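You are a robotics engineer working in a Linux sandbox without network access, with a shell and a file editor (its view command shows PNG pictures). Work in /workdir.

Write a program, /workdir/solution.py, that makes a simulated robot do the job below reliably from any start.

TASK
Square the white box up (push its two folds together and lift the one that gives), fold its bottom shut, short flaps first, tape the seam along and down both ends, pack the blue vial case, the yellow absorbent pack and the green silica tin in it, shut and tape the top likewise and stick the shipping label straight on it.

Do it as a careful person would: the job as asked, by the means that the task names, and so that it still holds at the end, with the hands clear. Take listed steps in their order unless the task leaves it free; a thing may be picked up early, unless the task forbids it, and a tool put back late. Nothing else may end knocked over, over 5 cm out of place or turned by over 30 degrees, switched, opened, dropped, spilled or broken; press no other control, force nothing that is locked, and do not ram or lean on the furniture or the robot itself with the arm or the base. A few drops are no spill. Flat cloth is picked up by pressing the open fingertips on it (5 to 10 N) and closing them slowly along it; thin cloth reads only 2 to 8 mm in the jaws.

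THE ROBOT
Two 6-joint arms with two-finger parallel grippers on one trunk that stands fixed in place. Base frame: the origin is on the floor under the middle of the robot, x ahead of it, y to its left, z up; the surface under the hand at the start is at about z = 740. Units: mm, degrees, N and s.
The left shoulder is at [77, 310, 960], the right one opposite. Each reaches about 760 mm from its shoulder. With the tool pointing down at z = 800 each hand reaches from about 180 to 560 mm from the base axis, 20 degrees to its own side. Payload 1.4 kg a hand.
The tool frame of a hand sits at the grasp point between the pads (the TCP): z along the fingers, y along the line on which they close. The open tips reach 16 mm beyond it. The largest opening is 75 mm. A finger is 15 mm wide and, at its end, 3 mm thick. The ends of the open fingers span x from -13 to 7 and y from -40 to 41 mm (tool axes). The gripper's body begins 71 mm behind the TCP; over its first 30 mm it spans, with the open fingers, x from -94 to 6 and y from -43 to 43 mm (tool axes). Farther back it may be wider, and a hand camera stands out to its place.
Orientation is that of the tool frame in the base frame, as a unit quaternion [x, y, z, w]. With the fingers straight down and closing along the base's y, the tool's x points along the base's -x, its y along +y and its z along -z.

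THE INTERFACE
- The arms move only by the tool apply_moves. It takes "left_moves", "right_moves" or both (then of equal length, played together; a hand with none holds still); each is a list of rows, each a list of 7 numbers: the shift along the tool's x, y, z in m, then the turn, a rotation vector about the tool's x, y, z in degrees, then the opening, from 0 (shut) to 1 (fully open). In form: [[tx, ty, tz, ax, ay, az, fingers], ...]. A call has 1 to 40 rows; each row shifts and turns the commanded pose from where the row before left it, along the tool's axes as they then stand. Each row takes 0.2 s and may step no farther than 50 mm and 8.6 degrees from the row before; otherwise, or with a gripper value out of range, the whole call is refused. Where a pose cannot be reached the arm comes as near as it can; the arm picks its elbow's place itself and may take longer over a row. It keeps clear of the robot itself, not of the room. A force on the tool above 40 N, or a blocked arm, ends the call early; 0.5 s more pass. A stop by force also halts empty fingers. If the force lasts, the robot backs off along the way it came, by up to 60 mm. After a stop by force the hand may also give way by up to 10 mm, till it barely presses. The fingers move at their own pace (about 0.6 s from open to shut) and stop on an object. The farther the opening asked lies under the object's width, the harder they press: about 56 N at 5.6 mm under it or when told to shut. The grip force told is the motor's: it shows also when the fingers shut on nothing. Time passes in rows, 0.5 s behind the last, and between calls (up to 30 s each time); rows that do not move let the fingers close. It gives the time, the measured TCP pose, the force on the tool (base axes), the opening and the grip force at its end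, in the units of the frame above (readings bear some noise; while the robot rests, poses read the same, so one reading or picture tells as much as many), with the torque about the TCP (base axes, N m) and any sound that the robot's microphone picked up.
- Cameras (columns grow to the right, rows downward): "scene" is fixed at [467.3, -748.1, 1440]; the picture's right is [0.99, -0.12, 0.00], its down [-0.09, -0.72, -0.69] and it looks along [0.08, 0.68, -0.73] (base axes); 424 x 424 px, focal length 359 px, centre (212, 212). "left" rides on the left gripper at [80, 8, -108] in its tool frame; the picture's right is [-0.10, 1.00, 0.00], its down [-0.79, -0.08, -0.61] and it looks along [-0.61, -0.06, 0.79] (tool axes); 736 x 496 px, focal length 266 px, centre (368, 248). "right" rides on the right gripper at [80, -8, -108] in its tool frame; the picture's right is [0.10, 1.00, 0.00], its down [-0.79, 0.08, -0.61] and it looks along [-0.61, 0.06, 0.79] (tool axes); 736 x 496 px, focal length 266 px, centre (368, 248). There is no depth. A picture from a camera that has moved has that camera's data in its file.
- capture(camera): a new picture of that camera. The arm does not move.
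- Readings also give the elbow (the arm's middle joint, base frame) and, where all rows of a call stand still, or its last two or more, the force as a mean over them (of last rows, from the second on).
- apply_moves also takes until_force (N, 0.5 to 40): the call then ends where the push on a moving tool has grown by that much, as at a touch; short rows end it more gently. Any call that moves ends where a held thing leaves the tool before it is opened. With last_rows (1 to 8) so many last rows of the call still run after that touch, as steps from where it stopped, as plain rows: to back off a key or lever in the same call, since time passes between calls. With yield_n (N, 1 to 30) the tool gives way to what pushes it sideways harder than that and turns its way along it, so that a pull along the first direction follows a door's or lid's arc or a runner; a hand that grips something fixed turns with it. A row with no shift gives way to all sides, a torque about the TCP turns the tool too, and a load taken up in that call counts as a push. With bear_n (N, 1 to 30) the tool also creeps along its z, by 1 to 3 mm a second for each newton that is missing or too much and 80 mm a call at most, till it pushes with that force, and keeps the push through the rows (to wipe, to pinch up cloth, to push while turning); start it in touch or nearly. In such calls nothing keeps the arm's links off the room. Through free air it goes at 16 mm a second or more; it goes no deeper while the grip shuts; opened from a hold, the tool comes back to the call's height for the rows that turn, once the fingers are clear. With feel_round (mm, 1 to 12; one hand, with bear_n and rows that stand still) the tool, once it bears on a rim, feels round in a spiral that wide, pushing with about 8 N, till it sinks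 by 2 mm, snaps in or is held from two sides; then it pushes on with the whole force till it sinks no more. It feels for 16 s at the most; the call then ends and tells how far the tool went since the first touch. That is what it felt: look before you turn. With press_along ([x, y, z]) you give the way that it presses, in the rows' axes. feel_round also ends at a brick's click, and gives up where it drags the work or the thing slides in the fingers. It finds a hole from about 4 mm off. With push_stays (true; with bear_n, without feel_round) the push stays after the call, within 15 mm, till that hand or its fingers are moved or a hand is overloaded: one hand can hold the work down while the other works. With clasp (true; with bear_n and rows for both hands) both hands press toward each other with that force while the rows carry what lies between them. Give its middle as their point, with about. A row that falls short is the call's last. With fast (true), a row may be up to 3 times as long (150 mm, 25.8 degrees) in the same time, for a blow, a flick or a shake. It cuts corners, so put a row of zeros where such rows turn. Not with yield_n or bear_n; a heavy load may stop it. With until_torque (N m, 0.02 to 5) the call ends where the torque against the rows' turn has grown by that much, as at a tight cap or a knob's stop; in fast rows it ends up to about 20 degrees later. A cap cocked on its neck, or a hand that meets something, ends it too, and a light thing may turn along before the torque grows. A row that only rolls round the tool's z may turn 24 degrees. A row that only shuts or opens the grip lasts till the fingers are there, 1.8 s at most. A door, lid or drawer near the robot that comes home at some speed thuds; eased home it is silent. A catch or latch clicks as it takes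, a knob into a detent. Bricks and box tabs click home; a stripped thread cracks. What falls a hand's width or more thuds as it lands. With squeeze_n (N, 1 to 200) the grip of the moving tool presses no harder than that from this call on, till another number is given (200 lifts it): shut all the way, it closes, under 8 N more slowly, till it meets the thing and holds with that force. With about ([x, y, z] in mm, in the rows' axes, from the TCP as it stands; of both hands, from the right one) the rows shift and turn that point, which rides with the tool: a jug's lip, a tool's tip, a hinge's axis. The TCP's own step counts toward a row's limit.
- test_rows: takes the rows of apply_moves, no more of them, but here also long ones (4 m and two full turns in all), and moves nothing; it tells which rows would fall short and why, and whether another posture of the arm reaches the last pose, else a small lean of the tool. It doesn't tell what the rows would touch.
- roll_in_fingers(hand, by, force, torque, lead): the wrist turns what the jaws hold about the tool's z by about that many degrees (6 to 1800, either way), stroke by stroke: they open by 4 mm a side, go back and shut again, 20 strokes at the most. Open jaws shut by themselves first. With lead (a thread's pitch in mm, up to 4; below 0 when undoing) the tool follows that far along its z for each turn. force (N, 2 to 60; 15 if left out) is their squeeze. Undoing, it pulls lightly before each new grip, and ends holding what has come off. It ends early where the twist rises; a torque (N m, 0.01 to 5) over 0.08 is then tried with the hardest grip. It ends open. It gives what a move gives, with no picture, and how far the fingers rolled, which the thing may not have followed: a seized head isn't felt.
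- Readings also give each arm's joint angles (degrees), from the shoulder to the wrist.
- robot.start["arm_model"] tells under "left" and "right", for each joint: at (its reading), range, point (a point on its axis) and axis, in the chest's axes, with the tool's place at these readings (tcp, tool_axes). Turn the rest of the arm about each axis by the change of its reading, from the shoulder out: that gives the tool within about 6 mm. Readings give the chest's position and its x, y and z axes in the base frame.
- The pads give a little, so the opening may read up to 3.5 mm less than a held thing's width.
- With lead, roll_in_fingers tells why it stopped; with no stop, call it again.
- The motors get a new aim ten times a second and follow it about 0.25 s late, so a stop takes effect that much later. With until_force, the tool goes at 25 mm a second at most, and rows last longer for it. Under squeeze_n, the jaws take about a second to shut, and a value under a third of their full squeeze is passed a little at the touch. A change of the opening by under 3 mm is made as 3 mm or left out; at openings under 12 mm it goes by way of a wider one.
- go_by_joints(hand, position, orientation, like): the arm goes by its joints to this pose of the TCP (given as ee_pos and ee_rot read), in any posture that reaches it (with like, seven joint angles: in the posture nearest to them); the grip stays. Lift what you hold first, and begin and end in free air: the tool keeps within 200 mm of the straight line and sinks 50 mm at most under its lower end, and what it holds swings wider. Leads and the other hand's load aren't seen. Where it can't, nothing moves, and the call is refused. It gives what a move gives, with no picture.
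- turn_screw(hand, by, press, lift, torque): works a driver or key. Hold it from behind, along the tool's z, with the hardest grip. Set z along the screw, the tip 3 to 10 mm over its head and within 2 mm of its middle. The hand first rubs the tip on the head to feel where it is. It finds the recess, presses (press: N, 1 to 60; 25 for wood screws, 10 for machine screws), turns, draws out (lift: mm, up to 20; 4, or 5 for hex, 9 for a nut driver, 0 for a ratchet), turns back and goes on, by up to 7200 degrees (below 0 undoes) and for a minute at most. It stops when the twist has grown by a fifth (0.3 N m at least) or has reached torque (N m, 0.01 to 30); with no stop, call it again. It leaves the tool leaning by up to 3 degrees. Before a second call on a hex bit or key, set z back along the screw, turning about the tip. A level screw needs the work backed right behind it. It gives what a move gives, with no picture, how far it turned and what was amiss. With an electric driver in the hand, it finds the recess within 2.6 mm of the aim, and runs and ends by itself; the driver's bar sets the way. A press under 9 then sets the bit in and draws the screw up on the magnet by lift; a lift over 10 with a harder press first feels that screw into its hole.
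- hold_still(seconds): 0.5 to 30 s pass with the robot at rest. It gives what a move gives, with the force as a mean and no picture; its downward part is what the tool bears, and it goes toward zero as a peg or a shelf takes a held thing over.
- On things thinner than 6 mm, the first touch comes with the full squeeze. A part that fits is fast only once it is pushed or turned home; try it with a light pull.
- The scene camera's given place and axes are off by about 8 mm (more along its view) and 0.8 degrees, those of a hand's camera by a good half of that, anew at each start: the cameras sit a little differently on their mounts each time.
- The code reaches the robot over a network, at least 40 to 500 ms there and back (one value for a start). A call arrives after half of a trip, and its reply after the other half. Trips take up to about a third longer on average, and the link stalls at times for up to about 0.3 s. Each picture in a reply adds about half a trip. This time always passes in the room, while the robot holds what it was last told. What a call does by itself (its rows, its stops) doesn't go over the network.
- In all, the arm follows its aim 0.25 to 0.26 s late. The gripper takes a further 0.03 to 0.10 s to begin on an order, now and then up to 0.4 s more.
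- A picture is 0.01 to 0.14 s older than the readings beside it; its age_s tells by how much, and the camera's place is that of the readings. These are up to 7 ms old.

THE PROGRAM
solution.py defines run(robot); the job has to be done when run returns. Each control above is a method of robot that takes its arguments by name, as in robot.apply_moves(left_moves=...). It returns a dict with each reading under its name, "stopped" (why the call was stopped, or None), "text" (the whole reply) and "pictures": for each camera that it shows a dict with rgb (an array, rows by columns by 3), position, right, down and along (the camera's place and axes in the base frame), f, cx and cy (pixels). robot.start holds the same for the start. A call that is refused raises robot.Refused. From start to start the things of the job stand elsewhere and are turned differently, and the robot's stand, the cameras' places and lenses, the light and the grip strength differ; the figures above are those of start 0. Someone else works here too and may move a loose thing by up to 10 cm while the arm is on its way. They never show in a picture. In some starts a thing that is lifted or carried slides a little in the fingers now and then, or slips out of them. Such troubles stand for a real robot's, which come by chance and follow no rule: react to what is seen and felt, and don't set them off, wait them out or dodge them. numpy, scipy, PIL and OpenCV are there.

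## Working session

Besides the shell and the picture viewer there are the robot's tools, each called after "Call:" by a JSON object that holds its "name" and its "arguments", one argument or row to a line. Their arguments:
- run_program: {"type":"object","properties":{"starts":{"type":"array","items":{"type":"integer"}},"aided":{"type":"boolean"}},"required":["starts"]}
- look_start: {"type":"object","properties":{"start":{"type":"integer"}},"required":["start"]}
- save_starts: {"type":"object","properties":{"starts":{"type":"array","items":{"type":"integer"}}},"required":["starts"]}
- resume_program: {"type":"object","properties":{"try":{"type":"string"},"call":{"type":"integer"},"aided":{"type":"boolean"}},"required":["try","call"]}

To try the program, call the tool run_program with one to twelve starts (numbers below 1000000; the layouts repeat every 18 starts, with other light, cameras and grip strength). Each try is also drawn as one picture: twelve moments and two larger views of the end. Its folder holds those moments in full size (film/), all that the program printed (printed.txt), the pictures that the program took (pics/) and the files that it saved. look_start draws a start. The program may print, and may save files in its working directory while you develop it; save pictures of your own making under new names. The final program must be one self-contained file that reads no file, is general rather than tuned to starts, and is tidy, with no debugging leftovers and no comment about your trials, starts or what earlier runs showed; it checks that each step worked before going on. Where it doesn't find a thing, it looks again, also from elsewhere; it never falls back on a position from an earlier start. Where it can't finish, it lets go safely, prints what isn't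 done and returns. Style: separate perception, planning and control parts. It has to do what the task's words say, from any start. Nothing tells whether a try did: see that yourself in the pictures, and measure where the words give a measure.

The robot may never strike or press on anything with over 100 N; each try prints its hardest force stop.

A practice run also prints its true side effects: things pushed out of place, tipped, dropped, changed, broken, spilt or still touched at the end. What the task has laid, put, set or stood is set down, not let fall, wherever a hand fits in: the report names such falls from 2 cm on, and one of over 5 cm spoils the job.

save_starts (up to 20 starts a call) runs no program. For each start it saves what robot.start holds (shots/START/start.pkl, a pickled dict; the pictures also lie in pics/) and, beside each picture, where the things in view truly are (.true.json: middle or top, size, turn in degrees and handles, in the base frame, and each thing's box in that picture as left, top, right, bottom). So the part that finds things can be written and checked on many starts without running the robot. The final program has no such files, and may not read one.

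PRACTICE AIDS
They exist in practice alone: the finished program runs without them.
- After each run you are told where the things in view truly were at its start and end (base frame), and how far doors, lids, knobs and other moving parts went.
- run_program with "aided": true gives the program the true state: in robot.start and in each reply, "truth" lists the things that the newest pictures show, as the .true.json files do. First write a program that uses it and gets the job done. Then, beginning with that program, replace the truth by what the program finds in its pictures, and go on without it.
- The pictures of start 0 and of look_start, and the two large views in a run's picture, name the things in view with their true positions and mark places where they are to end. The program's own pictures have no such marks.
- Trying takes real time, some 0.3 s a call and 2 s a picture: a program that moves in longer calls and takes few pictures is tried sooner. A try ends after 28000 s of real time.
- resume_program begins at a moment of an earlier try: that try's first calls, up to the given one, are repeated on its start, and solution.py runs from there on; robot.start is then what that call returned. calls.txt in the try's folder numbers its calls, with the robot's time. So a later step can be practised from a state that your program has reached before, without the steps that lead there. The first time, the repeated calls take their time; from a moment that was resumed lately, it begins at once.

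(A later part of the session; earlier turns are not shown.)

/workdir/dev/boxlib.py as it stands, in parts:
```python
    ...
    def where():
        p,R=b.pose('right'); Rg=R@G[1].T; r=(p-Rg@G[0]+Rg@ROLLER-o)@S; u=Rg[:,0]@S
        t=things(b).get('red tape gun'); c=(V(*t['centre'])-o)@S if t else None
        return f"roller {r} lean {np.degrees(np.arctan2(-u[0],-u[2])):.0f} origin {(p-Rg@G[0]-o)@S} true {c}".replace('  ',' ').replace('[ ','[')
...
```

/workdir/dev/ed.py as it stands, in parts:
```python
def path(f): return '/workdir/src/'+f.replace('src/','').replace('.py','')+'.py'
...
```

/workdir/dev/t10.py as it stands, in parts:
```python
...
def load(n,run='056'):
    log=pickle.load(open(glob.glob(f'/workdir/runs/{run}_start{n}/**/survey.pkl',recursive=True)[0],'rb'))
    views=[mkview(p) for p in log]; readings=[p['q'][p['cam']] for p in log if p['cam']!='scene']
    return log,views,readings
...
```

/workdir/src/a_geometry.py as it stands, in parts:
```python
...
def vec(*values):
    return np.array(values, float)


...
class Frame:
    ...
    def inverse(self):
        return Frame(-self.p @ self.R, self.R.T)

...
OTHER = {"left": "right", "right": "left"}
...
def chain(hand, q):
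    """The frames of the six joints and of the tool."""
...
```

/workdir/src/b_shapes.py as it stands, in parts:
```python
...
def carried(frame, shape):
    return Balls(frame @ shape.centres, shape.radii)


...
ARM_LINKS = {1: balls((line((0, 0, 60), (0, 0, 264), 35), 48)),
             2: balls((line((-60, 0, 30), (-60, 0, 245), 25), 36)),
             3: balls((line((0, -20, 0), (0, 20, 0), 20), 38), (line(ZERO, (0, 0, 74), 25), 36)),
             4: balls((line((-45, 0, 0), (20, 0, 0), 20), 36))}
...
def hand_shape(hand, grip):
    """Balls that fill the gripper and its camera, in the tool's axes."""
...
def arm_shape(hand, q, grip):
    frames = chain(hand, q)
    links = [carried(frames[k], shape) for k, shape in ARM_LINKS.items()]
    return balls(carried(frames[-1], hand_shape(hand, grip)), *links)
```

```bash
cd /workdir && export OMP_NUM_THREADS=1 && cat > dev/t.py <<'E'
import pickle,re,sys,glob
sys.path.insert(0,'dev')
from lib import *
from scipy.optimize import least_squares
B,OK=pickle.load(open('/tmp/selfc.pkl','rb'))
QB=[({k:(a[k]+b[k])/2 for k in a},g) for a,b,h,g,_ in B]
QO=[(q,g) for q,h,g in OK]+[(a,g) for a,b,h,g,_ in B]
def real(q,g):
    S={k:arm_shape(k,q[k],g[k]) for k in q}
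    return (cdist(S['left'].centres,S['right'].centres)-S['left'].radii[:,None]-S['right'].radii).min()
RB=np.array([real(*x) for x in QB])
def local(Q,own,l):
    o=OTHER[own]
    P=[];R=None
    for q,g in Q:
        s=arm_shape(o,q[o],g[o]); keep=np.r_[0:len(s.radii):3,len(s.radii)-50:len(s.radii)]
        P.append(chain(own,q[own])[l].inverse@s.centres[keep]); R=s.radii[keep]
    return np.array(P,np.float32),R
rng=np.random.default_rng(0)
todo=RB>8
L={(own,l):(local(QB,own,l),local(QO,own,l)) for own,l in [('left',1),('left',2),('left',3),('left',4),('left',6),('right',6),('right',4)]}
def dist(PR,x): 
    P,R=PR; return (np.linalg.norm(P-x[:3],axis=2)-R).min(1)-x[3]
for rnd in range(6):
    res=[]
    for (own,l),(b,o) in L.items():
        bb=(b[0][todo],b[1])
        for t in range(5):
            c={1:lambda:vec(0,0,rng.uniform(0,264)),2:lambda:vec(-50,0,rng.uniform(0,245)),3:lambda:vec(0,0,rng.uniform(0,74)),4:lambda:vec(0,0,0),6:lambda:vec(-20,0,rng.uniform(-150,0))}
            x=np.r_[c[l]()+rng.normal(0,15,3),0]
            d0=dist(o,x); near=d0<np.percentile(d0,25); oo=(o[0][near],o[1])
            x[3]=np.percentile(d0,0.5)
            for s in (25,10,4):
                def f(x):
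                    d=dist(bb,x)
                    return np.r_[d/np.sqrt(d*d+s*s),0.2*np.minimum(dist(oo,x)+4,0)]
                x=least_squares(f,x,max_nfev=12,diff_step=1e-3,x_scale=10).x
            res.append(((np.abs(dist(bb,x))<5).sum()-(dist(o,x)<-7).sum(),own,l,x))
    res.sort(key=lambda r:-r[0])
    for r in res[:4]: print(rnd,r[0],r[1],r[2],r[3].round())
    _,own,l,x=res[0]; todo&=~(np.abs(dist(L[own,l][0],x))<5)
    print('left',todo.sum(),np.sort(RB[todo]).round()[-12:],flush=True)
E
timeout 570 python dev/t.py
```

```text
0 34 left 2 [-44. -42.  11.  56.]
0 34 left 2 [-44. -42.  11.  56.]
0 28 left 1 [  3. -44. 266.  41.]
0 28 left 1 [  3. -44. 266.  41.]
left 87 [42. 43. 43. 44. 44. 46. 46. 48. 52. 57. 61. 69.]
1 13 left 1 [  1. -39. 264.  44.]
1 12 left 1 [  2. -39. 262.  43.]
1 12 left 1 [  2. -39. 262.  44.]
1 12 left 1 [  2. -39. 263.  44.]
left 74 [42. 43. 43. 44. 44. 46. 46. 48. 52. 57. 61. 69.]
2 10 left 3 [-71.  -9.  80.  30.]
2 10 left 4 [-71.  -9.   6.  29.]
2 10 left 4 [-71.  -9.   6.  29.]
2 10 left 4 [-71.  -9.   6.  29.]
left 64 [42. 43. 43. 44. 44. 46. 46. 48. 52. 57. 61. 69.]
3 5 right 4 [-77.  14.  -1.  24.]
3 4 left 1 [ 30. -59. 199.   3.]
3 4 right 4 [-64.  32.  -5.  18.]
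3 4 right 4 [-64.  32.  -5.  18.]
left 58 [42. 43. 43. 44. 44. 46. 46. 48. 52. 57. 61. 69.]
4 4 left 1 [ 97. -45. 210.   6.]
4 4 right 6 [-29.  48.  10.  -0.]
4 3 left 2 [-51. -63.  87.  15.]
4 3 left 2 [-72. 105. 143. 144.]
left 54 [42. 43. 43. 44. 44. 46. 46. 48. 52. 57. 61. 69.]
5 5 right 6 [  1. -48.  12.   0.]
5 3 left 2 [-72. 106. 142. 144.]
5 3 left 2 [-72. 106. 142. 144.]
5 3 left 2 [-72. 106. 142. 144.]
left 48 [42. 43. 43. 44. 44. 46. 46. 48. 52. 57. 61. 69.]
```

```bash
cd /workdir && export OMP_NUM_THREADS=1 && cat > dev/t.py <<'E'
import pickle,re,sys,glob
sys.path.insert(0,'dev')
from lib import *
B,OK=pickle.load(open('/tmp/selfc.pkl','rb'))
QB=[({k:(a[k]+b[k])/2 for k in a},g) for a,b,h,g,_ in B]
QO=[(q,g) for q,h,g in OK]+[(a,g) for a,b,h,g,_ in B]
import matplotlib
E
python dev/t.py 2>&1 | tail -1
cat > dev/t.py <<'E'
import pickle,re,sys,glob
sys.path.insert(0,'dev')
from lib import *
B,OK=pickle.load(open('/tmp/selfc.pkl','rb'))
QB=[({k:(a[k]+b[k])/2 for k in a},g) for a,b,h,g,_ in B]
QO=[(q,g) for q,h,g in OK]+[(a,g) for a,b,h,g,_ in B]
# carve: right-arm surface points in left link frames
im=np.full((900,1500,3),255,np.uint8)
for row_,l in enumerate((1,2)):
    P=[];Rr=[]
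    for q,g in QO:
        s=arm_shape('right',q['right'],g['right']); P.append(chain('left',q['left'])[l].inverse@s.centres); Rr.append(s.radii)
    P=np.vstack(P); Rr=np.concatenate(Rr)
    for col,z in enumerate(range(-40,320,40)):
        X,Y=(col%5)*300+150+(45 if l==2 else 0),(col//5+2*row_)*225+150
        m=np.abs(P[:,2]-z)<np.maximum(Rr,12)
        for p,r in zip(P[m],Rr[m]):
            if abs(p[0]+(45 if l==2 else 0))<140 and -140<p[1]<70: cv2.circle(im,(int(X+p[0]),int(Y+p[1])),max(1,int(np.sqrt(max(r*r-(p[2]-z)**2,0)))),(200,120,0) if r==0 else (170,170,170),-1)
        cv2.circle(im,(X-(60 if l==2 else 0),Y),36 if l==2 else 48,(0,0,255),1); cv2.putText(im,f'L{l} z{z}',(X-140,Y+60),0,.5,(0,0,0))
cv2.imwrite('v/a.png',im)
E
python dev/t.py
```

```text
ModuleNotFoundError: No module named 'matplotlib'
```

View /workdir/v/a.png

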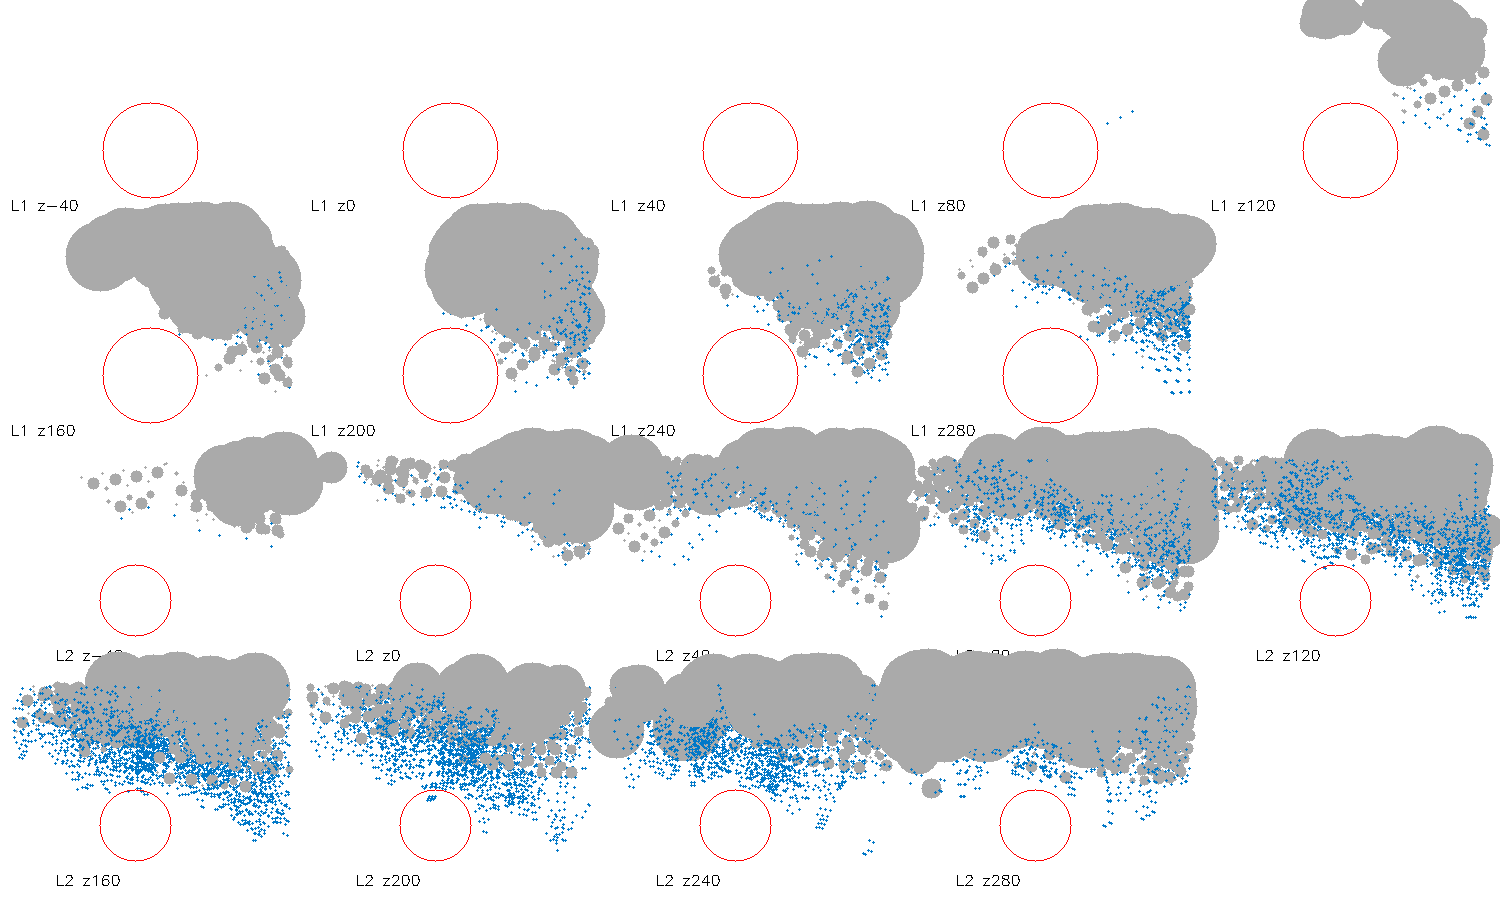

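```bash
cd /workdir && export OMP_NUM_THREADS=1 && cat > dev/t.py <<'E'
import pickle,re,sys,glob
sys.path.insert(0,'dev')
from lib import *
from scipy.optimize import least_squares
B,OK=pickle.load(open('/tmp/selfc.pkl','rb'))
QB=[({k:(a[k]+b[k])/2 for k in a},g) for a,b,h,g,_ in B]
def real(q,g):
    S={k:arm_shape(k,q[k],g[k]) for k in q}
    return (cdist(S['left'].centres,S['right'].centres)-S['left'].radii[:,None]-S['right'].radii).min()
RB=np.array([real(*x) for x in QB])
def local(Q,own,l):
    o=OTHER[own]; P=[]
    for q,g in Q:
        s=arm_shape(o,q[o],g[o]); keep=np.r_[0:len(s.radii):2,len(s.radii)-50:len(s.radii)]
        P.append(chain(own,q[own])[l].inverse@s.centres[keep]); R=s.radii[keep]
    return np.array(P),R
L2=local(QB,'left',2); L4=local(QB,'left',4); R4=local(QB,'right',4)
def dist(PR,x): 
    P,R=PR; return (np.linalg.norm(P-x[:3],axis=2)-R).min(1)-x[3]
rng=np.random.default_rng(0)
def gap(x,n): return np.min([RB]+[dist(L2,x[4*k:4*k+4]) for k in range(n)]+[dist(L4,x[-4:]),dist(R4,x[-4:])],axis=0)
for n in (1,2,3):
    res=[]
    for t in range(5):
        x=np.r_[np.concatenate([[rng.uniform(-70,0),rng.uniform(-40,0),rng.uniform(0,90),60] for k in range(n)]),-70,0,0,30]
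        def f(x):
            g=gap(x,n); return np.r_[np.where(g>0,g*2,g*0.6),0.05*x[3::4]]
        r=least_squares(f,x,max_nfev=25,x_scale=10); res.append((r.cost,r.x))
    c,x=min(res,key=lambda r:r[0]); g=gap(x,n)
    print(n,round(c),x.round().reshape(-1,4).tolist(),np.percentile(g,[0,5,25,50,75,90,95,100]).round(),flush=True)
o=np.argsort(-g)[:8]
for i in o:
    q,gg=QB[i]; F={k:chain(k,q[k]) for k in q}
    P={k:{**{l:carried(F[k][l],s) for l,s in ARM_LINKS.items()},6:carried(F[k][6],hand_shape(k,gg[k]))} for k in q}
    print(round(g[i]),sorted((round((cdist(x.centres,y.centres)-x.radii[:,None]-y.radii).min()),a,b) for a,x in P['left'].items() for b,y in P['right'].items())[:3])
E
timeout 570 python dev/t.py
```

```text
1 13431 [[-66.0, 35.0, 5.0, 139.0], [-79.0, -2.0, -1.0, 45.0]] [-47. -25. -14.  -7.  -0.   4.  10.  21.]
2 8848 [[-4.0, -104.0, 143.0, 9.0], [-67.0, 13.0, -11.0, 124.0], [-80.0, -2.0, -0.0, 45.0]] [-41. -22. -13.  -7.  -2.   3.   6.  15.]
3 11136 [[-53.0, 22.0, 14.0, 121.0], [1275.0, 5866.0, 664.0, 0.0], [-92.0, -100.0, 113.0, 10.0], [-80.0, -2.0, -0.0, 45.0]] [-49. -25. -14.  -6.  -1.   3.   8.  21.]
21 [(21, 3, 6), (33, 2, 6), (70, 4, 6)]
21 [(21, 4, 6), (33, 3, 6), (36, 2, 6)]
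17 [(17, 3, 6), (32, 2, 6), (61, 4, 6)]
12 [(21, 2, 6), (46, 3, 6), (79, 1, 6)]
12 [(39, 6, 6), (44, 4, 6), (77, 3, 6)]
11 [(24, 6, 6), (42, 4, 6), (73, 3, 6)]
11 [(42, 6, 4), (60, 6, 6), (80, 6, 3)]
10 [(10, 6, 6), (42, 4, 6), (66, 3, 6)]
```

```bash
cd /workdir && cat src/e_planning3.py
```

```text
# --- the recipes ----------------------------------------------------------------------

X, Y = EYE[0], EYE[1]
END_WALL = HALF_LENGTH + HALF_CARD
REST = {hand: Aim(tool_at(hand, mirrored(hand, (-10, -25, 125, 45, 10, 0))), 1.0) for hand in HANDS}


def touch(frame, point, R, into, force=0.0, grip=0.0, down=0.0):
    """The fingertips at a point of a frame, leading with the corner that meets the surface first."""
    x, y, _ = np.tanh(4 * into @ R)
    at = vec(9 * x - 3, 3 * y * (grip == 0), 16)
    return Aim(frame @ placing(at, vec(*point), R), grip, frame.R @ into * force - UP * down, at)


def turning(hand, a, b):
    """Aims from one to another that turn the tool the way its joints can go."""
    start, end = joints_at(hand, a.tool), joints_at(hand, b.tool)
    return [b._replace(tool=Frame(a.tool.toward(b.tool, share).p, tool_at(hand, start + (end - start) * share).R))
            for share in (0.25, 0.5, 0.75, 1)]


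def both(aim_of):
    return {hand: aim_of(hand, SIDE[hand]) for hand in HANDS}


def way(start, goal, bow):
    """Places from a start to a goal, on a line that may bow toward the robot or away."""
    return [start.toward(goal, share).shifted(X * bow * sin(180 * share)) for share in (0.25, 0.5, 0.75, 1)]


@recipe(tilt=(0, 14, 40), apart=(60, 110, 150), near=(-40, 10, 60), bow=(-60, 0, 60))
def dragging(flat, goal, tilt, apart, near, bow):
    """Two fingertips on top of the flat box slide it over the table."""
    def press(place, height, force=0, toward=None):
        def aim(hand, side):
            point = vec(-near, apart * side, 11 + height)
            aim = touch(Frame(), place @ point, leaning(-25 * side, tilt, -25 * side), -UP, force)
            drag = (toward or place) @ point - place @ point
            return aim._replace(push=aim.push + drag / (np.linalg.norm(drag) + 1) * force * 0.6)
        return both(aim)

    script, places = Script(), [flat.place, *way(flat.place, goal, bow)]
    script.add("ready", flat.model, **press(flat.place, 45))
    for force in (0, 5):
        script.add("take", flat.model, **press(flat.place, 0, force))
    for place, toward in zip(places, [*places[1:], goal]):
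        script.add("shift", flat.at(place).model, **press(place, 0, 5, toward))
    for height in (0, 45):
        script.add("leave", **press(goal, height))
    return script


@recipe(left_toward=(-110, -50, -10), left_tilt=(20, 45, 70), right_toward=(10, 55, 120), right_tilt=(20, 42, 70),
        left_roll=(-100, 0, 100), right_roll=(-100, 0, 100), follow=(0, 0.5, 1), near=(-25, 0, 25),
        up=(-15, 10, 30), bow=(-60, 0, 60))
def shifting(carton, goal, left_toward, left_tilt, right_toward, right_tilt, left_roll, right_roll,
             follow, near, up, bow):
    """Two fingertips, one on each end wall, slide the box over the table."""
    lean = {"left": (left_toward, left_tilt, left_toward + left_roll),
            "right": (right_toward, right_tilt, right_toward + right_roll)}

    def hold(place, gap, force=0, raised=0):
        middle = (carton.place.yaw + goal.yaw) / 2
        turn = rot_z(follow * (place.yaw - middle) + (middle - 90) / 2 - place.yaw)
        point = vec(0, near, carton.attitude.p[2] + up + raised) - X * up * sin(carton.lean) * sin(carton.tip)
        return both(lambda hand, side: touch(place, point + X * side * (END_WALL + gap),
                                             turn @ leaning(*lean[hand]), -side * X, force))

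    script = Script()
    script.add("ready", carton.solid, **hold(carton.place, 28, raised=10))
    script.add("take", carton.solid, **hold(carton.place, 0))
    for place in (carton.place, *way(carton.place, goal, bow)):
        script.add("shift", carton.at(place).solid, **hold(place, 0, 8))
    for gap in (0, 25):
        script.add("leave", carton.at(goal).solid, **hold(goal, gap, raised=gap / 3))
    return script


SLACK, UPPER_LAYER = 8.0, 10.2


def lying(angle):
    """The place of the box in that of the flat box, when its short walls have come up by an angle."""
    return level(0, 75 - HALF_WIDTH * cos(angle), 90, 0)


@recipe(station=((450, 500, 560), (-260, -100, 100), (-25, 0, 25)),
        left_toward=(-115, -90, -50), left_tilt=(20, 28, 36), right_lean=(15, 18, 26), right_forward=(5, 14, 30))
def opening(box, height, left_toward, left_tilt, right_lean, right_forward):
    """One open finger of the right hand pushes its fold toward the other and carries it up by friction.

    It takes the walls well past square, so that they spring back to about square. The fold gives
    only if that finger is on the upper layer alone and the left hand's on the lower one.
    """
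    start = 0 if box.name == FLAT else 90 - box.lean
    floor = (box.place @ lying(start).inverse if start else box.place) @ Frame(Y * SLACK)

    def raised_to(angle):
        return Carton(BOX, floor @ lying(angle), tip=90, lean=90 - angle)

    def stop(force=0, down=6, back=0, raised=0):
        point = (0, 185 + back, raised + 6 * sin(left_tilt))
        return touch(floor, point, leaning(left_toward, left_tilt), -Y, force, down=down)

    def finger(angle, gap, z, push=ZERO):
        R, tip = axes((tan(right_forward), tan(right_lean), -1), (-1, 0.15, 0)), vec(6, -FULL_OPENING / 2, 16)
        point = vec(0, -35 - 150 * cos(angle) - gap, 150 * sin(angle) + z)
        return Aim(floor @ placing(tip, point, R), 1.0, floor.R @ push, tip)

    def fold(angle, force, raised=0):
        return finger(angle, 0, 3.5 + raised, vec(0, cos(angle), -sin(angle)) * force)

    script, away = Script(), SLACK + 14
    script.add("ready", box.model, left=stop(0, 0, 0, 35), right=finger(start, away, 40))
    script.add("sound", box.model, left=stop(0, 0), right=finger(start, away, min(height, 1)))
    script.add("sound", left=stop(), right=finger(start, away, min(height, 1), -4 * UP))
    for gap, force in ((12, 0), (-6, 0), (0, 10 * (start < 15))):
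        script.add("take", left=stop(force), right=finger(start, gap, height, Y * force))
    for angle, force in ((9, 12), (9, 28), (16, 22), (28, 14), (45, 9), (60, 8), (75, 8), (90, 8)):
        if angle > start:
            script.add("lift" if angle < 50 else "raise", left=stop(force * cos(angle)), right=fold(angle, force))
    script.add("clear", raised_to(90).model, left=stop(0, 0, 8, 0))
    script.add("clear", raised_to(90).model, left=stop(0, 0, 20, 40))
    script.add("rest", raised_to(135).model, left=REST["left"])
    for angle, force, raised in ((105, 7, 0), (120, 6, 0), (132, 5, 0), (141, 5, 0), (128, 4, 0), (112, 2, 0),
                                 (96, 0, 0), (84, 0, 12), (84, 0, 40)):
        script.add("over", right=fold(angle, force, raised))
    script.result = raised_to(85)
    return script.then(standing_up(script.result, y=np.clip(script.result.place.p[1], -100, 60)))


@recipe(station=((470, 510, 570), (-170, -20, 130), (65, 90, 115)),
        x=(380, 402, 470), y=(-170, -10, 130), yaw=(62, 90, 118), pitch=(7, 15, 22), last=(14, 19, 27),
        lift=(25, 45, 70), up=(-8, 6, 25), deep=(17, 23, 34))
def standing_up(carton, x, y, yaw, pitch, last, lift, up, deep):
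    """Both hands pinch the short flaps that face the robot and turn that end up.

    The wrists cannot turn all the way, so the flaps swing in a light grip for the last part.
    """
    grasp = axes((0, sin(pitch), -cos(pitch)), Y)

    def pinch(box, grip, back=0, raised=0, turn=0):
        return both(lambda hand, side: Aim(box.frame.raised(raised) @ Frame(
            (side * HALF_LENGTH - up * sin(box.lean), -up * cos(box.lean), SHORT_HINGE + FLAP - deep + back), rot_x(turn) @ grasp), grip))

    def tipped(tip):
        box = replace(carton, lean=0.0, tip=tip)
        shift = HALF_WIDTH * (1 - cos(tip)) + box.depth * sin(tip)
        return box.at(level(x, y, yaw) @ Frame(Y * shift))

    script = Script()
    script.add("ready", carton.solid, **pinch(carton, 0.6, 68, 15))
    script.add("take", carton.solid, **pinch(carton, 0.6, 55))
    script.add("take", carton.without(*SHORT_FLAPS), False, **pinch(carton, 0.6))
    for share in np.linspace(0, 1, 7):
        box = replace(carton, lean=0.0, tip=90 + (last - 90) * share,
                      place=carton.place.toward(tipped(last).place, share))
        height = lift + (18 - lift) * share
        script.add("turn", box.at(box.place.raised(height)).solid, **pinch(box, 0, raised=height))
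    script.add("rest", **pinch(tipped(last), 0, raised=1))
    for tip in np.linspace(last, 0, 3)[1:]:
        script.add("swing", tipped(tip).solid, **pinch(tipped(tip), 0, raised=-1, turn=tip - last))
    script.add("leave", tipped(0).solid, **pinch(tipped(0), 0.5, 68, turn=-last - 15))
    script.result = tipped(0)
    return script.then(folding_short(tipped(0)))


FOLDING_STATION = ((380, 425, 470), (-170, -10, 130), (62, 90, 118))
TAPING_STATION = ((440, 502, 550), (-220, -150, 0), (120, 132, 148))
TAPE_END = 54.0
# A flap that has been folded by some angle springs back to about this share of it.
KEPT = 0.42
# The way along each flap's hinge to the robot, for a short flap, or to the left, for a long one.
TOWARD = (-1, 1, 1, -1)


def bending(carton, hand, flap, angle, along, pitch, deep, flipped):
    """A hand pinches a flap and turns it about its hinge. Pushed instead, the light box would slide or shear."""
    toward = TOWARD[flap]
    pointing = vec(-toward * sin(pitch), 0, -cos(pitch))
    grasp = Frame((toward * along, 0, FLAP - deep), axes(pointing, (1 - 2 * flipped) * toward * np.cross(pointing, Y)))
    script, start, end = Script(), carton.flaps[flap], KEPT * angle

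    def add(name, angle, grip, back=0, **other):
        box = carton.folded(angle, flap)
        script.add(name, box.model if back else box.without(flap), False,
                   **{hand: Aim((box.hinge(flap, angle) @ grasp).backed(back), grip)}, **other)

    add("ready", start, 0.6, 70, **{OTHER[hand]: REST[OTHER[hand]]})
    add("take", start, 0.6)
    for step in (*np.linspace(start, angle, 5), (angle + end) / 2, end):
        add("bend", step, 0.0)
    add("bend", end, 0.5)
    add("leave", end, 0.5, 70)
    script.result = carton.folded(end, flap)
    return script


bending_short = recipe(FOLDING_STATION, angle=(36, 42, 50), along=(-45, -10, 25), pitch=(22, 40, 55), deep=(16, 20, 26),
                       flipped=[False])(bending)
bending_long = recipe(angle=(72, 82, 84), along=(78, 88, 92), pitch=(30, 55, 75), deep=(16, 20, 28),
                      flipped=[False, True])(bending)


def on_flap(carton, flap, R, along, angle, force=0, out=HALF_CARD, radius=57):
    """A fingertip on the outside of a flap, with the tool's axes given in those of the box."""
    hinge = replace(carton, lean=0.0).hinge(flap, angle)
    return touch(hinge, (TOWARD[flap] * along, out, radius), hinge.R.T @ carton.frame.R @ R, -Y, force)


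@recipe(station=FOLDING_STATION, forward=(2, 8, 16), near=(-25, -8, 20))
def folding_short(carton, forward, near):
    """Each short flap, already bent, is pushed deep into the box, so that it springs back to about level."""
    def add(name, hands, angle, tilt=32, **how):
        script.add(name, carton.without(*SHORT_FLAPS), **{hand: on_flap(
            carton, HANDS.index(hand), axes((-SIDE[hand] * tan(tilt), -tan(forward), -1), SIDE[hand] * X),
            near, angle, **how) for hand in hands})

    script = Script()
    add("ready", HANDS, 0, out=28, radius=105)
    add("fold", HANDS, 0, out=15)
    for angle, force in ((20, 0), (45, 3), (70, 4), (100, 4), (130, 4)):
        add("fold", HANDS, angle, force=force)
    for hand, (angle, tilt) in product(HANDS, ((145, 20), (160, 8), (170, 7), (160, 8), (145, 20), (130, 35))):
        add("fold", [hand], angle, tilt, force=2)
    for angle, radius in ((100, 57), (60, 57), (30, 110)):
        add("leave", HANDS, angle, radius=radius)
    script.result = carton.folded(85, *SHORT_FLAPS)
    return script


@recipe(right_along=(-40, -15, 40), right_slant=(-0.1, 0.3, 0.9), right_tilt=(15, 30, 50),
        left_along=(-10, 15, 50), left_slant=(0, 0.15, 0.6), left_tilt=(35, 52, 68))
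def folding_long(carton, right_along, right_slant, right_tilt, left_along, left_slant, left_tilt):
    """Both long flaps, already bent, are pushed a little past level."""
    right, left = (right_slant, -sin(right_tilt), -cos(right_tilt)), (-sin(left_tilt), left_slant, -cos(left_tilt))

    def add(name, angle, **how):
        script.add(name, carton.folded(max(angle, 35), *LONG_FLAPS).without(*SHORT_FLAPS),
                   right=on_flap(carton, 2, axes(right, Y), right_along, angle, **how),
                   left=on_flap(carton, 3, axes(left, Y), left_along, angle, **how))

    script = Script()
    add("ready", 15, out=20, radius=105)
    for angle, force in ((15, 0), (35, 0), (55, 4), (75, 8), (90, 10), (106, 12)):
        add("fold", angle, force=force)
    for angle, force in ((80, 4), (45, 0)):
        add("leave", angle, force=force)
    add("leave", 15, out=20, radius=105)
    script.result = carton.folded(46, *LONG_FLAPS)
    return script


@recipe(station=TAPING_STATION, hold_along=(50, 68, 85), hold_tilt=(22, 32, 38), brace_along=(-30, 45, 62),
        brace_toward=(100, 130, 150), brace_tilt=(35, 62, 76), brace_grip=(0.6, 0.8, 1), flip=[0, 180])
def taping(carton, gun, grasp, hold_along, hold_tilt, brace_along, brace_toward, brace_tilt, brace_grip, flip):
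    """The left hand holds the flaps shut, then steadies the box; the right one rolls the tape on."""
    script, top, box = Script(), carton.top, replace(carton, flaps=SHUT).solid
    wall = END_WALL + ROLLER_RADIUS

    def roll(name, along, height, lean, push=ZERO, **left):
        R = axes(Y, (-sin(lean), 0, -cos(lean)))
        place = top @ placing(ROLLER, vec(along, 0, height), R)
        aim = Aim(place @ grasp, 0.0, top.R @ push, grasp.inverse @ ROLLER)
        script.add(name, box, carried=gun.at(place).model, right=aim, **left)

    def hold(height, force=0, back=0):
        return touch(top, (hold_along + back, 0, height), axes((-sin(hold_tilt), 0, -cos(hold_tilt)), X), -UP, force, 1.0)

    def brace(height, force=0):
        across = -66 + brace_grip * FULL_OPENING / 2 * abs(cos(brace_toward))
        return touch(top, (brace_along, across, height), leaning(brace_toward, brace_tilt, brace_toward + flip),
                     -UP, force, brace_grip)

    # The arm is so soft at the roller that it is led clear past each corner before it presses the other way.
    on_top, pause = ROLLER_RADIUS, -25
    roll("ready", -wall - 40, -25, -20, left=hold(95, back=20))
    for height, force in ((45, 0), (0, 12), (0, 26)):
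        script.add("hold", box, left=hold(height, force))
    for along, height, force in ((-wall - 15, -TAPE_END, 0), (-wall, -TAPE_END, 0), (-wall, -TAPE_END, 5), (-wall, -14, 5)):
        roll("wall", along, height, -20, X * force)
    roll("start", -wall, on_top + 10, -20, 3 * X)
    roll("start", 8 - END_WALL, on_top + 10, -15)
    roll("start", 8 - END_WALL, on_top, -15, -6 * UP)
    roll("start", pause, on_top, 0, -6 * UP)
    for aim in (hold(0), hold(35), *turning("left", hold(35), brace(35)), brace(0), brace(0, 28)):
        roll("brace", pause, on_top, 0, -6 * UP, left=aim)
    for along, lean, force in ((40, 20, 6), (80, 35, 6), (END_WALL - 6, 50, 5), (END_WALL + 6, 55, 2), (wall + 8, 60, 0)):
        roll("finish", along, on_top, lean, -force * UP)
    roll("finish", wall + 8, -8, 60)
    for height in (-8, 6 - TAPE_END):
        roll("finish", wall, height, 60, -5 * X)
    roll("cut", wall, -TAPE_END, 30, -4 * X)
    roll("leave", wall + 20, -TAPE_END, 30)
    roll("leave", wall + 20, 45, 30, left=brace(0))
    script.add("leave", box, left=brace(35))
    return script


@recipe(station=((385, 440, 490), (-170, -10, 130), (62, 90, 118)),
        x=(365, 480, 540), y=(-170, -10, 130), yaw=(65, 90, 115), cant=(8, 12, 15), roll=(12, 25, 42), up=(30, 42, 48))
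def laying_down(carton, x, y, yaw, cant, roll, up):
    """The open fingertips clasp the end walls and turn the open end from below toward the robot."""
    fin = vec(0, -cos(roll), -sin(roll))

    def clasp(box, gap, force=0):
        return both(lambda hand, side: touch(
            box.frame, (side * (END_WALL + gap), -up, 0),
            axes(-side * X * cos(cant) - fin * sin(cant), -fin), -side * X, force, 1.0))

    script, lying = Script(), replace(carton, place=level(x, y, yaw), tip=90.0)
    script.add("ready", carton.solid, **clasp(carton, 25))
    for force in (0, 15):
        script.add("take", carton.solid, **clasp(carton, 0, force))
    for share in np.linspace(0, 1, 7):
        box = replace(carton, place=carton.place.toward(lying.place, share).raised(14), tip=180 - 90 * share)
        script.add("turn", box.solid, **clasp(box, 0, 15))
    for gap, force in ((0, 15), (0, 0), (25, 0)):
        script.add("leave", lying.solid, **clasp(lying, gap, force))
    script.result = lying
    return script.then(standing_up(lying, x=420, y=y))


def grasp_of(point, tilt, flipped=False, turn=0.0):
    """The tool in a thing's frame, pointing down and along its x."""
    return Frame(ZERO, rot_z(turn)) @ Frame(point, axes((sin(tilt), 0, -cos(tilt)), X if flipped else -X))


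# The gun can be worked only with this grasp, which is out of reach unless it lies near and at an angle.
WORKING_GRASP = grasp_of((-85.5, HANDLE[1], 21), 15, flipped=True)


def carrying_grasp(tilt):
    return grasp_of((-99.5, HANDLE[1], 21), tilt)


def add_taking(script, thing, hand, grasp, lift, *beside):
    tool, near, opening = thing.place @ grasp, joined(thing.model, *beside), HOLDING[thing.name].opening
    script.add("ready", near, **{hand: Aim(tool.backed(75), opening), OTHER[hand]: REST[OTHER[hand]]})
    script.add("take", near, **{hand: Aim(tool, opening)})
    script.add("lift", **{hand: Aim(tool.raised(lift), 0.0)})
    script.grasp = grasp


def moving(thing, hand, grasp, goal, lift, *beside):
    script, near = Script(), joined(*beside) if beside else None
    add_taking(script, thing, hand, grasp, lift, *beside)
    for place in way(thing.place.raised(lift), goal.raised(lift), 0):
        script.add("carry", near, False, thing.at(place).model, **{hand: Aim(place @ grasp, 0.0)})
    for back in (0, 75):
        script.add("leave", near, False, **{hand: Aim((goal @ grasp).backed(back), HOLDING[thing.name].opening)})
    script.result = thing.at(goal)
    return script


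def item_grasp(item, tilt, ahead, flipped, end, spin):
    height = ITEM_SIZE[item.name][2]
    if item.name == TIN:
        return grasp_of((0, 0, height - 12), tilt, flipped, spin - item.place.yaw)
    return grasp_of((ahead, 0, height - 10), tilt, flipped, end)


@recipe(tilt=(0, 15, 55), spin=(-100, 0, 100), turn=(-90, 0, 90), lift=(12, 20, 120), end=[0, 180], flipped=[False, True])
def setting_aside(item, hand, spot, tilt, spin, turn, lift, end, flipped):
    grasp = item_grasp(item, tilt, 0, flipped, end, spin)
    return moving(item, hand, grasp, level(*spot[:2], item.place.yaw + turn), lift)


@recipe(x=(400, 520, 640), y=(-560, -420, -250), yaw=(30, 62, 100), lift=(15, 25, 60), tilt=(5, 20, 50))
def parking_gun(gun, x, y, yaw, lift, tilt):
    """The gun is laid down at an angle at which the working grasp is within reach."""
    script = moving(gun, "right", carrying_grasp(tilt), level(x, y, yaw), lift)
    script.update({"next " + name: run for name, run in taking_gun(script.result).items()})
    return script


@recipe(station=((400, 480, 560), (-170, -40, 130), (85, 120, 150)), lift=(20, 40, 60), tilt=(5, 20, 50))
def returning_gun(carton, gun, home, lift, tilt):
    return moving(gun, "right", carrying_grasp(tilt), home, lift, carton.solid)


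@recipe()
def taking_gun(gun):
    script = Script()
    add_taking(script, gun, "right", WORKING_GRASP, 60)
    return script


FLOOR = HALF_CARD - SHORT_HINGE


# Where each item lies across the box, and how high above its floor. All keep to the middle of its
# length, where the short flaps can swing down past them.
STOWAGE = {CASE: (-38, 0), PACK: (38, 0), TIN: (-38, ITEM_SIZE[CASE][2])}


@recipe(station=((360, 420, 480), (-170, 0, 150), (55, 90, 125)),
        tilt=(0, 10, 30), ahead=(-10, 5, 20), along=(-7, 0, 7), cant=(13, 15, 17), spin=(-100, 0, 100),
        end=[0, 180], flipped=[False, True])
def packing(carton, item, hand, tilt, ahead, along, cant, spin, end, flipped):
    """An item goes in lengthwise, canted so that the body of the hand stays in the middle of the box."""
    script, width, (across, base) = Script(), ITEM_SIZE[item.name][1], STOWAGE[item.name]
    grasp = item_grasp(item, tilt, ahead, flipped, end, spin)
    add_taking(script, item, hand, grasp, 60, carton.solid)
    heading = spin - item.place.yaw if item.name == TIN else end
    R = rot_x(np.sign(across) * cant) @ rot_z(90 + 90 * SIDE[hand] - heading)

    def add(name, height, share, play):
        place = Frame((along, across * share, FLOOR + base + width / 2 * sin(cant) + height), R)
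        script.add(name, carton.model, share == 1,
                   **{hand: Aim(carton.frame @ place @ grasp, (width + play) / FULL_OPENING)})

    clear = LONG_HINGE + FLAP + 14 - FLOOR - base
    add("above", clear, 0, 0)
    for height, share in ((95 - base, 0.45), (50 - base, 1), (0, 1)):
        add("lower", height, share, 0)
    for height, share in ((30, 1), (105 - base, 0.45), (clear, 0)):
        add("leave", height, share, 9)
    return script


@recipe(spin=(-50, 0, 50), nod=(-18, 0, 18), pan=(-24, 0, 24), height=(250, 275, 310), hand=list(HANDS))
def peering(carton, spin, nod, pan, height, hand):
    """A hand's camera looks down into the open box."""
    script, R = Script(), rot_z(spin + 90 - 90 * SIDE[hand]) @ rot_x(nod) @ rot_y(pan) @ DOWN
    tool = Frame(carton.frame @ (UP * height), R) @ camera_mount(hand).inverse
    script.add("ready", carton.solid, False, **{**REST, hand: Aim(tool, 1.0)})
    return script


PINCHING_TIP = vec(-3, 0, 16)


def pitched(grasp, pitch):
    """A grasp of the label, turned down about the fingertips."""
    return placing(PINCHING_TIP, grasp @ PINCHING_TIP, rot_y(pitch) @ grasp.R)


@recipe(swing=(-45, 0, 45), aside=(-15, 0, 15), pitch=(0, 14, 40), flipped=[False, True])
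def peeling(feeder, swing, aside, pitch, flipped):
    """The left hand pinches by its faces the end of the label that stands out, and lifts it off the feeder."""
    script, label, opening = Script(), feeder.place @ Frame(LABEL_PLACE), HOLDING[LABEL].opening
    pinch = vec(LABEL_PINCH - LABEL_SIZE[0] / 2 - 8 * abs(sin(swing)), aside, 0)
    script.grasp = placing(PINCHING_TIP, pinch, rot_z(swing) @ axes(X, Y * (1 - 2 * flipped)))
    tool = label @ pitched(script.grasp, pitch)
    script.add("ready", feeder.model, False, left=Aim(tool.backed(45), opening), right=REST["right"])
    script.add("take", FEEDER_BODY.at(feeder.place), left=Aim(tool, opening))
    for along, height in ((0, 8), (4, 25), (14, 50), (14, 100)):
        script.add("peel", left=Aim(tool.shifted(label.R @ vec(along, 0, height)), 0.0))
    return script


@recipe(station=((420, 490, 560), (-230, -130, 40), (85, 128, 160)), pitch=(20, 23, 34),
        press_toward=(-10, 45, 110), press_tilt=(10, 22, 36), press_roll=(-100, 0, 100), half=[-1, 1])
def labelling(carton, grasp, pitch, press_toward, press_tilt, press_roll, half):
    """The label's hanging end is set on first. The right hand holds it while the left lets go.

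    It is then dabbed down all over; rubbing would drag the box along.
    """
    script, box, length = Script(), carton.solid, LABEL_SIZE[0]
    label = carton.top @ Frame((0, half * 30, 0), rot_z(180))

    def lay(height, grip=0.0, back=0):
        nearer = length - np.sqrt(length ** 2 - min(height, 60) ** 2)
        return Aim(label @ pitched(grasp, pitch).shifted((nearer - back, 0, height + grip * FULL_OPENING / 2)), grip)

    def press(height, force=0, along=22, across=0):
        R = label.R.T @ leaning(press_toward, press_tilt, press_toward + press_roll)
        return touch(label, (along, across, height), R, -UP, force)

    script.add("ready", box, left=lay(105), right=Aim(press(100).tool.backed(60), 0.0))
    for height in (65, 45, 25, 12, 4):
        script.add("lay", box, left=lay(height))
    for height, force in ((30, 0), (0, 0), (0, 8)):
        script.add("press", box, right=press(height, force))
    for height, back in ((4, 0), (4, 0), (4, 35), (40, 70)):
        script.add("let go", box, left=lay(height, 0.2, back))
    script.add("let go", box, right=press(16))
    script.add("away", box, left=REST["left"])
    for along, across in product(np.linspace(-50, 50, 7), (-27, 0, 27)):
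        for height, force in ((16, 0), (0, 7), (0, 7), (16, 0), (16, 0)):
            script.add("dab", box, right=press(height, force, along, across))
    script.add("dab", box, right=press(60))
    return script
```

```bash
cd /workdir && cat src/c_models.py; cat dev/ed.py
```

```text
class Model(namedtuple("Model", "edges tangents skin colours blocks")):
    """What a thing looks like: points on its edges and on its coloured skin, and its bulk."""

    def at(self, frame):
        return Model(frame @ self.edges, self.tangents @ frame.R.T, frame @ self.skin, self.colours,
                     [Block(frame @ b.frame, b.half) for b in self.blocks])


def joined(*models):
    arrays = [np.concatenate(group) for group in list(zip(*models))[:4]]
    return Model(*arrays, [b for model in models for b in model.blocks])


def spread(half, spacing):
    count = max(1, round(2 * half / spacing))
    return ((np.arange(count) + 0.5) / count * 2 - 1) * half


def cuboid(size, colour, centre=ZERO, spacing=12.0):
    """A cuboid, or a plate if one side of it is nought."""
    half = np.asarray(size, float) / 2
    edges, tangents, skin = [], [], []
    for k in range(3):
        i, j = (k + 1) % 3, (k + 2) % 3
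        if half[k]:
            for a, b in set(product((-half[i], half[i]), (-half[j], half[j]))):
                along = spread(half[k], spacing)[:, None] * EYE[k]
                edges += list(along + a * EYE[i] + b * EYE[j])
                tangents += [EYE[k]] * len(along)
        if half[i] and half[j]:
            grid = product({-half[k], half[k]}, spread(half[i], spacing * 1.5), spread(half[j], spacing * 1.5))
            skin += [c * EYE[k] + a * EYE[i] + b * EYE[j] for c, a, b in grid]
    model = Model(np.array(edges), np.array(tangents), np.array(skin), np.full(len(skin), colour),
                  [block(ZERO, size)])
    return model.at(Frame(centre))


def drum(radius, height, colour, centre=ZERO, hollow=0.0):
    """An upright cylinder, or a disc if it has no height."""
    angles = np.linspace(0, 360, int(radius * 0.8), endpoint=False)
    ring = np.column_stack([cos(angles), sin(angles), 0 * angles])
    top, rims = UP * height / 2, {-height / 2, height / 2}
    skin = np.vstack([ring * (radius - 5) + top, ring * (hollow + 5) + top, ring * radius])
    side = radius * 2 * cos(45)
    model = Model(np.vstack([ring * radius + UP * z for z in rims]), np.vstack([np.cross(UP, ring)] * len(rims)),
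                  skin, np.full(len(skin), colour),
                  [block(ZERO, (side, side, height), rot_z(a)) for a in (0, 30, 60)])
    return model.at(Frame(centre))


def outline(corners, spacing=10.0):
    """Edges alone, from pairs of corners."""
    runs = [line(a, b, spacing) for a, b in corners]
    tangents = [np.tile(unit(run[-1] - run[0]), (len(run), 1)) for run in runs]
    return Model(np.vstack(runs), np.vstack(tangents), np.zeros((0, 3)), np.array([], str), [])


def skin_of(model):
    return model._replace(edges=model.edges[:0], tangents=model.tangents[:0])


def fingers_model():
    """The outline of the open fingers as their own camera sees it, in the tool's axes."""
    edges = vec(((3.3, 3.6, 16), (7.7, 6.2, -16)), ((7.7, 6.7, -18), (7.7, 17.6, -43)),
                ((-11.3, 1.2, 16), (-31.3, 0.5, -17)), ((3.7, 1.4, 18), (-8.3, 1.2, 18)))
    edges = edges + vec(0, FULL_OPENING / 2, 0)
    return outline([*edges, *(edges * vec(1, -1, 1))], 3)


# --- things that lie on the table; their frames are on it -----------------------------

CASE, PACK, TIN = "blue vial case", "yellow absorbent pack", "green silica tin"
GUN, FEEDER, LEAFLET, FLAT, BOX = "tape gun", "label feeder", "leaflet", "flat box", "box"
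ITEM_SIZE = {CASE: vec(85, 50, 38), PACK: vec(90, 52, 30), TIN: vec(48, 48, 36)}
LABEL, BARE_FEEDER = "shipping label", "empty feeder"
LOOSE = (*ITEM_SIZE, GUN, FEEDER)
LABEL_SIZE, LABEL_PLACE, LABEL_PINCH = vec(114, 76, 0), vec(-25.7, 0, 75.5), 17.0
LABEL_BED = vec(*product(range(-40, 21, 6), range(-28, 29, 7), [LABEL_PLACE[2]]))
ROLLER, ROLLER_RADIUS, HANDLE = vec(104.5, -59.5, 29), 12.0, vec(-125, -27.5, 29)

# How each thing is held: its width in the fingers, how far they open for it, the squeeze, and its weight.
Holding = namedtuple("Holding", "width opening squeeze weight")
HOLDING = {CASE: Holding(50, 1.0, 15, 1), PACK: Holding(51, 1.0, 10, 0.5), TIN: Holding(48, 1.0, 15, 0.5),
           GUN: Holding(21, 0.7, 200, 4), LABEL: Holding(0, 0.45, 200, 0)}


def flat_box_model():
    """Its x lies along the folds, and the fold that gives is at y = -185."""
    corners = []
    for side in (-1, 1):
        corners += [((126.8 * side, -178, 13), (126.8 * side, 28, 13)),
                    ((123 * side, 43, 12.7), (123 * side, 178, 7.8)),
                    ((58 * side, -183.5, 13), (120 * side, -183.5, 13)),
                    ((56 * side, 182.7, 7.8), (118 * side, 182.7, 7.8))]
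    return joined(outline(corners), skin_of(cuboid((246, 366, 0), "white", (0, 0, 7), 14)))


def gun_model():
    """The gun lies on its side, with its x from the handle toward the roller."""
    return joined(cuboid((129, 22, 28), "red", HANDLE, 9), drum(ROLLER_RADIUS, 48, "dark", ROLLER),
                  drum(54, 48, "orange", (0, 0, 30), hollow=38), drum(38, 0, "red", (0, 0, 54)))


# The tape on its way from the roll to the roller.
LOOSE_TAPE = cuboid((106, 0, 48), "orange", spacing=5).at(Frame((52, -63, 29), rot_z(-9.5)))
FEEDER_BODY = cuboid((107, 118, 73), "dark", (4.7, 0, 36.5))
MODELS = {
    CASE: cuboid(ITEM_SIZE[CASE], "blue", (0, 0, 19), 7),
    PACK: cuboid(ITEM_SIZE[PACK], "yellow", (0, 0, 15), 7),
    TIN: drum(24, 36, "green", (0, 0, 18)),
    GUN: gun_model(),
    FEEDER: joined(FEEDER_BODY, cuboid(LABEL_SIZE, "white", LABEL_PLACE, 6)),
    BARE_FEEDER: FEEDER_BODY,
    LABEL: cuboid(LABEL_SIZE + 25 * UP, "white", -12 * UP),     # with the room into which it droops
    LEAFLET: cuboid((297, 420, 0), "grey", spacing=20).at(placing((-148.5, 0, 0), ZERO, rot_y(-63))),
    FLAT: flat_box_model(),
}


@dataclass(frozen=True)
class Thing:
    name: str
    place: Frame

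    @property
    def form(self):
        return MODELS[self.name]

    @cached_property
    def model(self):
        return self.form.at(self.place)

    def at(self, place):
        return replace(self, place=place)


# --- the box, once it is open ---------------------------------------------------------

HALF_LENGTH, HALF_WIDTH, FLAP, HALF_CARD = 112.0, 77.0, 75.0, 2.0
SHORT_HINGE, LONG_HINGE, LID = 47.0, 51.0, 53.0
# The flaps of one end, and the walls that they hang on, are numbered left, right, near, far.
SHORT_FLAPS, LONG_FLAPS = (0, 1), (2, 3)
HINGE_HEIGHT = (SHORT_HINGE, SHORT_HINGE, LONG_HINGE, LONG_HINGE)
HALF_HINGE = (HALF_WIDTH, HALF_WIDTH, HALF_LENGTH, HALF_LENGTH)
# Points on both sides of the seam that the tape must cover, along it and down its ends.
SEAM = np.array([(x, y, z) for y in (-8, 8) for x, z in (*((x, LID + 1) for x in range(-100, 101, 20)),
                                                         *product((-115, 115), (LID - 18, LID - 32)))], float)
# Points inside the open box, and points on the tape that the label hides.
INSIDE = vec(*product(range(-100, 101, 5), range(-70, 71, 5), [0]))
UNDER_LABEL = vec(*product(range(-45, 46, 5), (4, 12), [LID + 1]))
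UPRIGHT, SHUT = (0.0, 0.0, 0.0, 0.0), (90.0, 90.0, 90.0, 90.0)


def card(width, height, centre=ZERO):
    """An upright plate whose colour counts only on its outside, toward y."""
    plate = cuboid((width, 0, height), "grey", centre)
    return plate._replace(skin=plate.skin + vec(0, 3.1, 0))


WALL_PLATES = [card(2 * half, 2 * height) for half, height in zip(HALF_HINGE, HINGE_HEIGHT)]
FLAP_PLATES = [card(2 * half - 8, FLAP, UP * FLAP / 2) for half in HALF_HINGE]


def walls(lean):
    """The frames in the middle of the walls, each with its y outward."""
    across = vec(sin(lean), cos(lean), 0) * HALF_WIDTH
    return (Frame((HALF_LENGTH, 0, 0), rot_z(-90 - lean)), Frame((-HALF_LENGTH, 0, 0), rot_z(90 - lean)),
            Frame(across), Frame(-across, rot_z(180)))


@lru_cache(maxsize=256)
def carton_form(lean, flaps, bottom_shut):
    parts = []
    for k, wall in enumerate(walls(lean)):
        parts += [WALL_PLATES[k].at(wall), FLAP_PLATES[k].at(wall @ Frame(UP * HINGE_HEIGHT[k], rot_x(flaps[k]))),
                  FLAP_PLATES[k].at(wall @ Frame(-UP * HINGE_HEIGHT[k], rot_x(180 - 90 * bottom_shut)))]
    return joined(*parts)


@dataclass(frozen=True)
class Carton(Thing):
    """The box. Its x runs along its length to the left and its z to the end that is worked on.

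    place: the frame on the table under its middle, with x along the box
    tip: 0 with that end up, 90 with it toward the robot, 180 with it down
    lean: how far the walls are out of square
    flaps: how far that end's left, right, near and far flaps are folded in
    """
    tip: float = 0.0
    lean: float = 0.0
    flaps: tuple = UPRIGHT
    bottom_shut: bool = False

    @property
    def depth(self):
        """How far the end that points down lies from the middle."""
        return LID if self.bottom_shut and self.tip < 90 else LONG_HINGE + FLAP

    @cached_property
    def attitude(self):
        half_width = HALF_CARD + HALF_WIDTH * cos(self.lean)
        return Frame(UP * (half_width * abs(sin(self.tip)) + self.depth * abs(cos(self.tip))), rot_x(-self.tip))

    @property
    def frame(self):
        return self.place @ self.attitude

    @property
    def top(self):
        """The frame in the middle of the shut flaps of a standing box."""
        return self.frame @ Frame(UP * LID)

    def hinge(self, flap, angle):
        """The frame on the hinge of a flap that is folded in by an angle, with z along the flap and y outward."""
        return self.frame @ walls(self.lean)[flap] @ Frame(UP * HINGE_HEIGHT[flap], rot_x(angle))

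    def folded(self, angle, *flaps):
        return replace(self, flaps=tuple(float(angle) if k in flaps else old for k, old in enumerate(self.flaps)))

    def surrounds(self, thing):
        return bool(np.all(np.abs(self.place.inverse @ thing.place.p)[:2] < (HALF_LENGTH, HALF_WIDTH)))

    @property
    def upsets(self):
        """The states in which a mishap may leave the box."""
        states = ((0, 0), (90, 0), *(((180, 0),) if self.bottom_shut else ((90, 40), (90, 75))))
        return [replace(self, tip=tip, lean=lean) for tip, lean in states if self.flaps == UPRIGHT]

    def without(self, *flaps):
        """The model with no bulk where these flaps are."""
        return self.model._replace(blocks=[b for k, b in enumerate(self.model.blocks) if k % 3 != 1 or k // 3 not in flaps])

    @property
    def form(self):
        return carton_form(self.lean, self.flaps, self.bottom_shut).at(self.attitude)

    @property
    def solid(self):
        """The model with the room between the walls filled."""
        inside = 2 * vec(HALF_LENGTH - HALF_WIDTH * abs(sin(self.lean)), HALF_WIDTH * cos(self.lean), SHORT_HINGE)
        return self.model._replace(blocks=[*self.model.blocks, Block(self.frame, inside / 2)])
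def path(f): return '/workdir/src/'+f.replace('src/','').replace('.py','')+'.py'
def sub(f,a,b):
    f=path(f); s=open(f).read(); assert s.count(a)==1,(f,a,s.count(a)); open(f,'w').write(s.replace(a,b))
def cut(f,a,b,new):
    f=path(f); s=open(f).read(); assert s.count(a)==1,(f,a,s.count(a)); i=s.index(a); j=s.index(b,i) if b else len(s); open(f,'w').write(s[:i]+new+s[j:])
```

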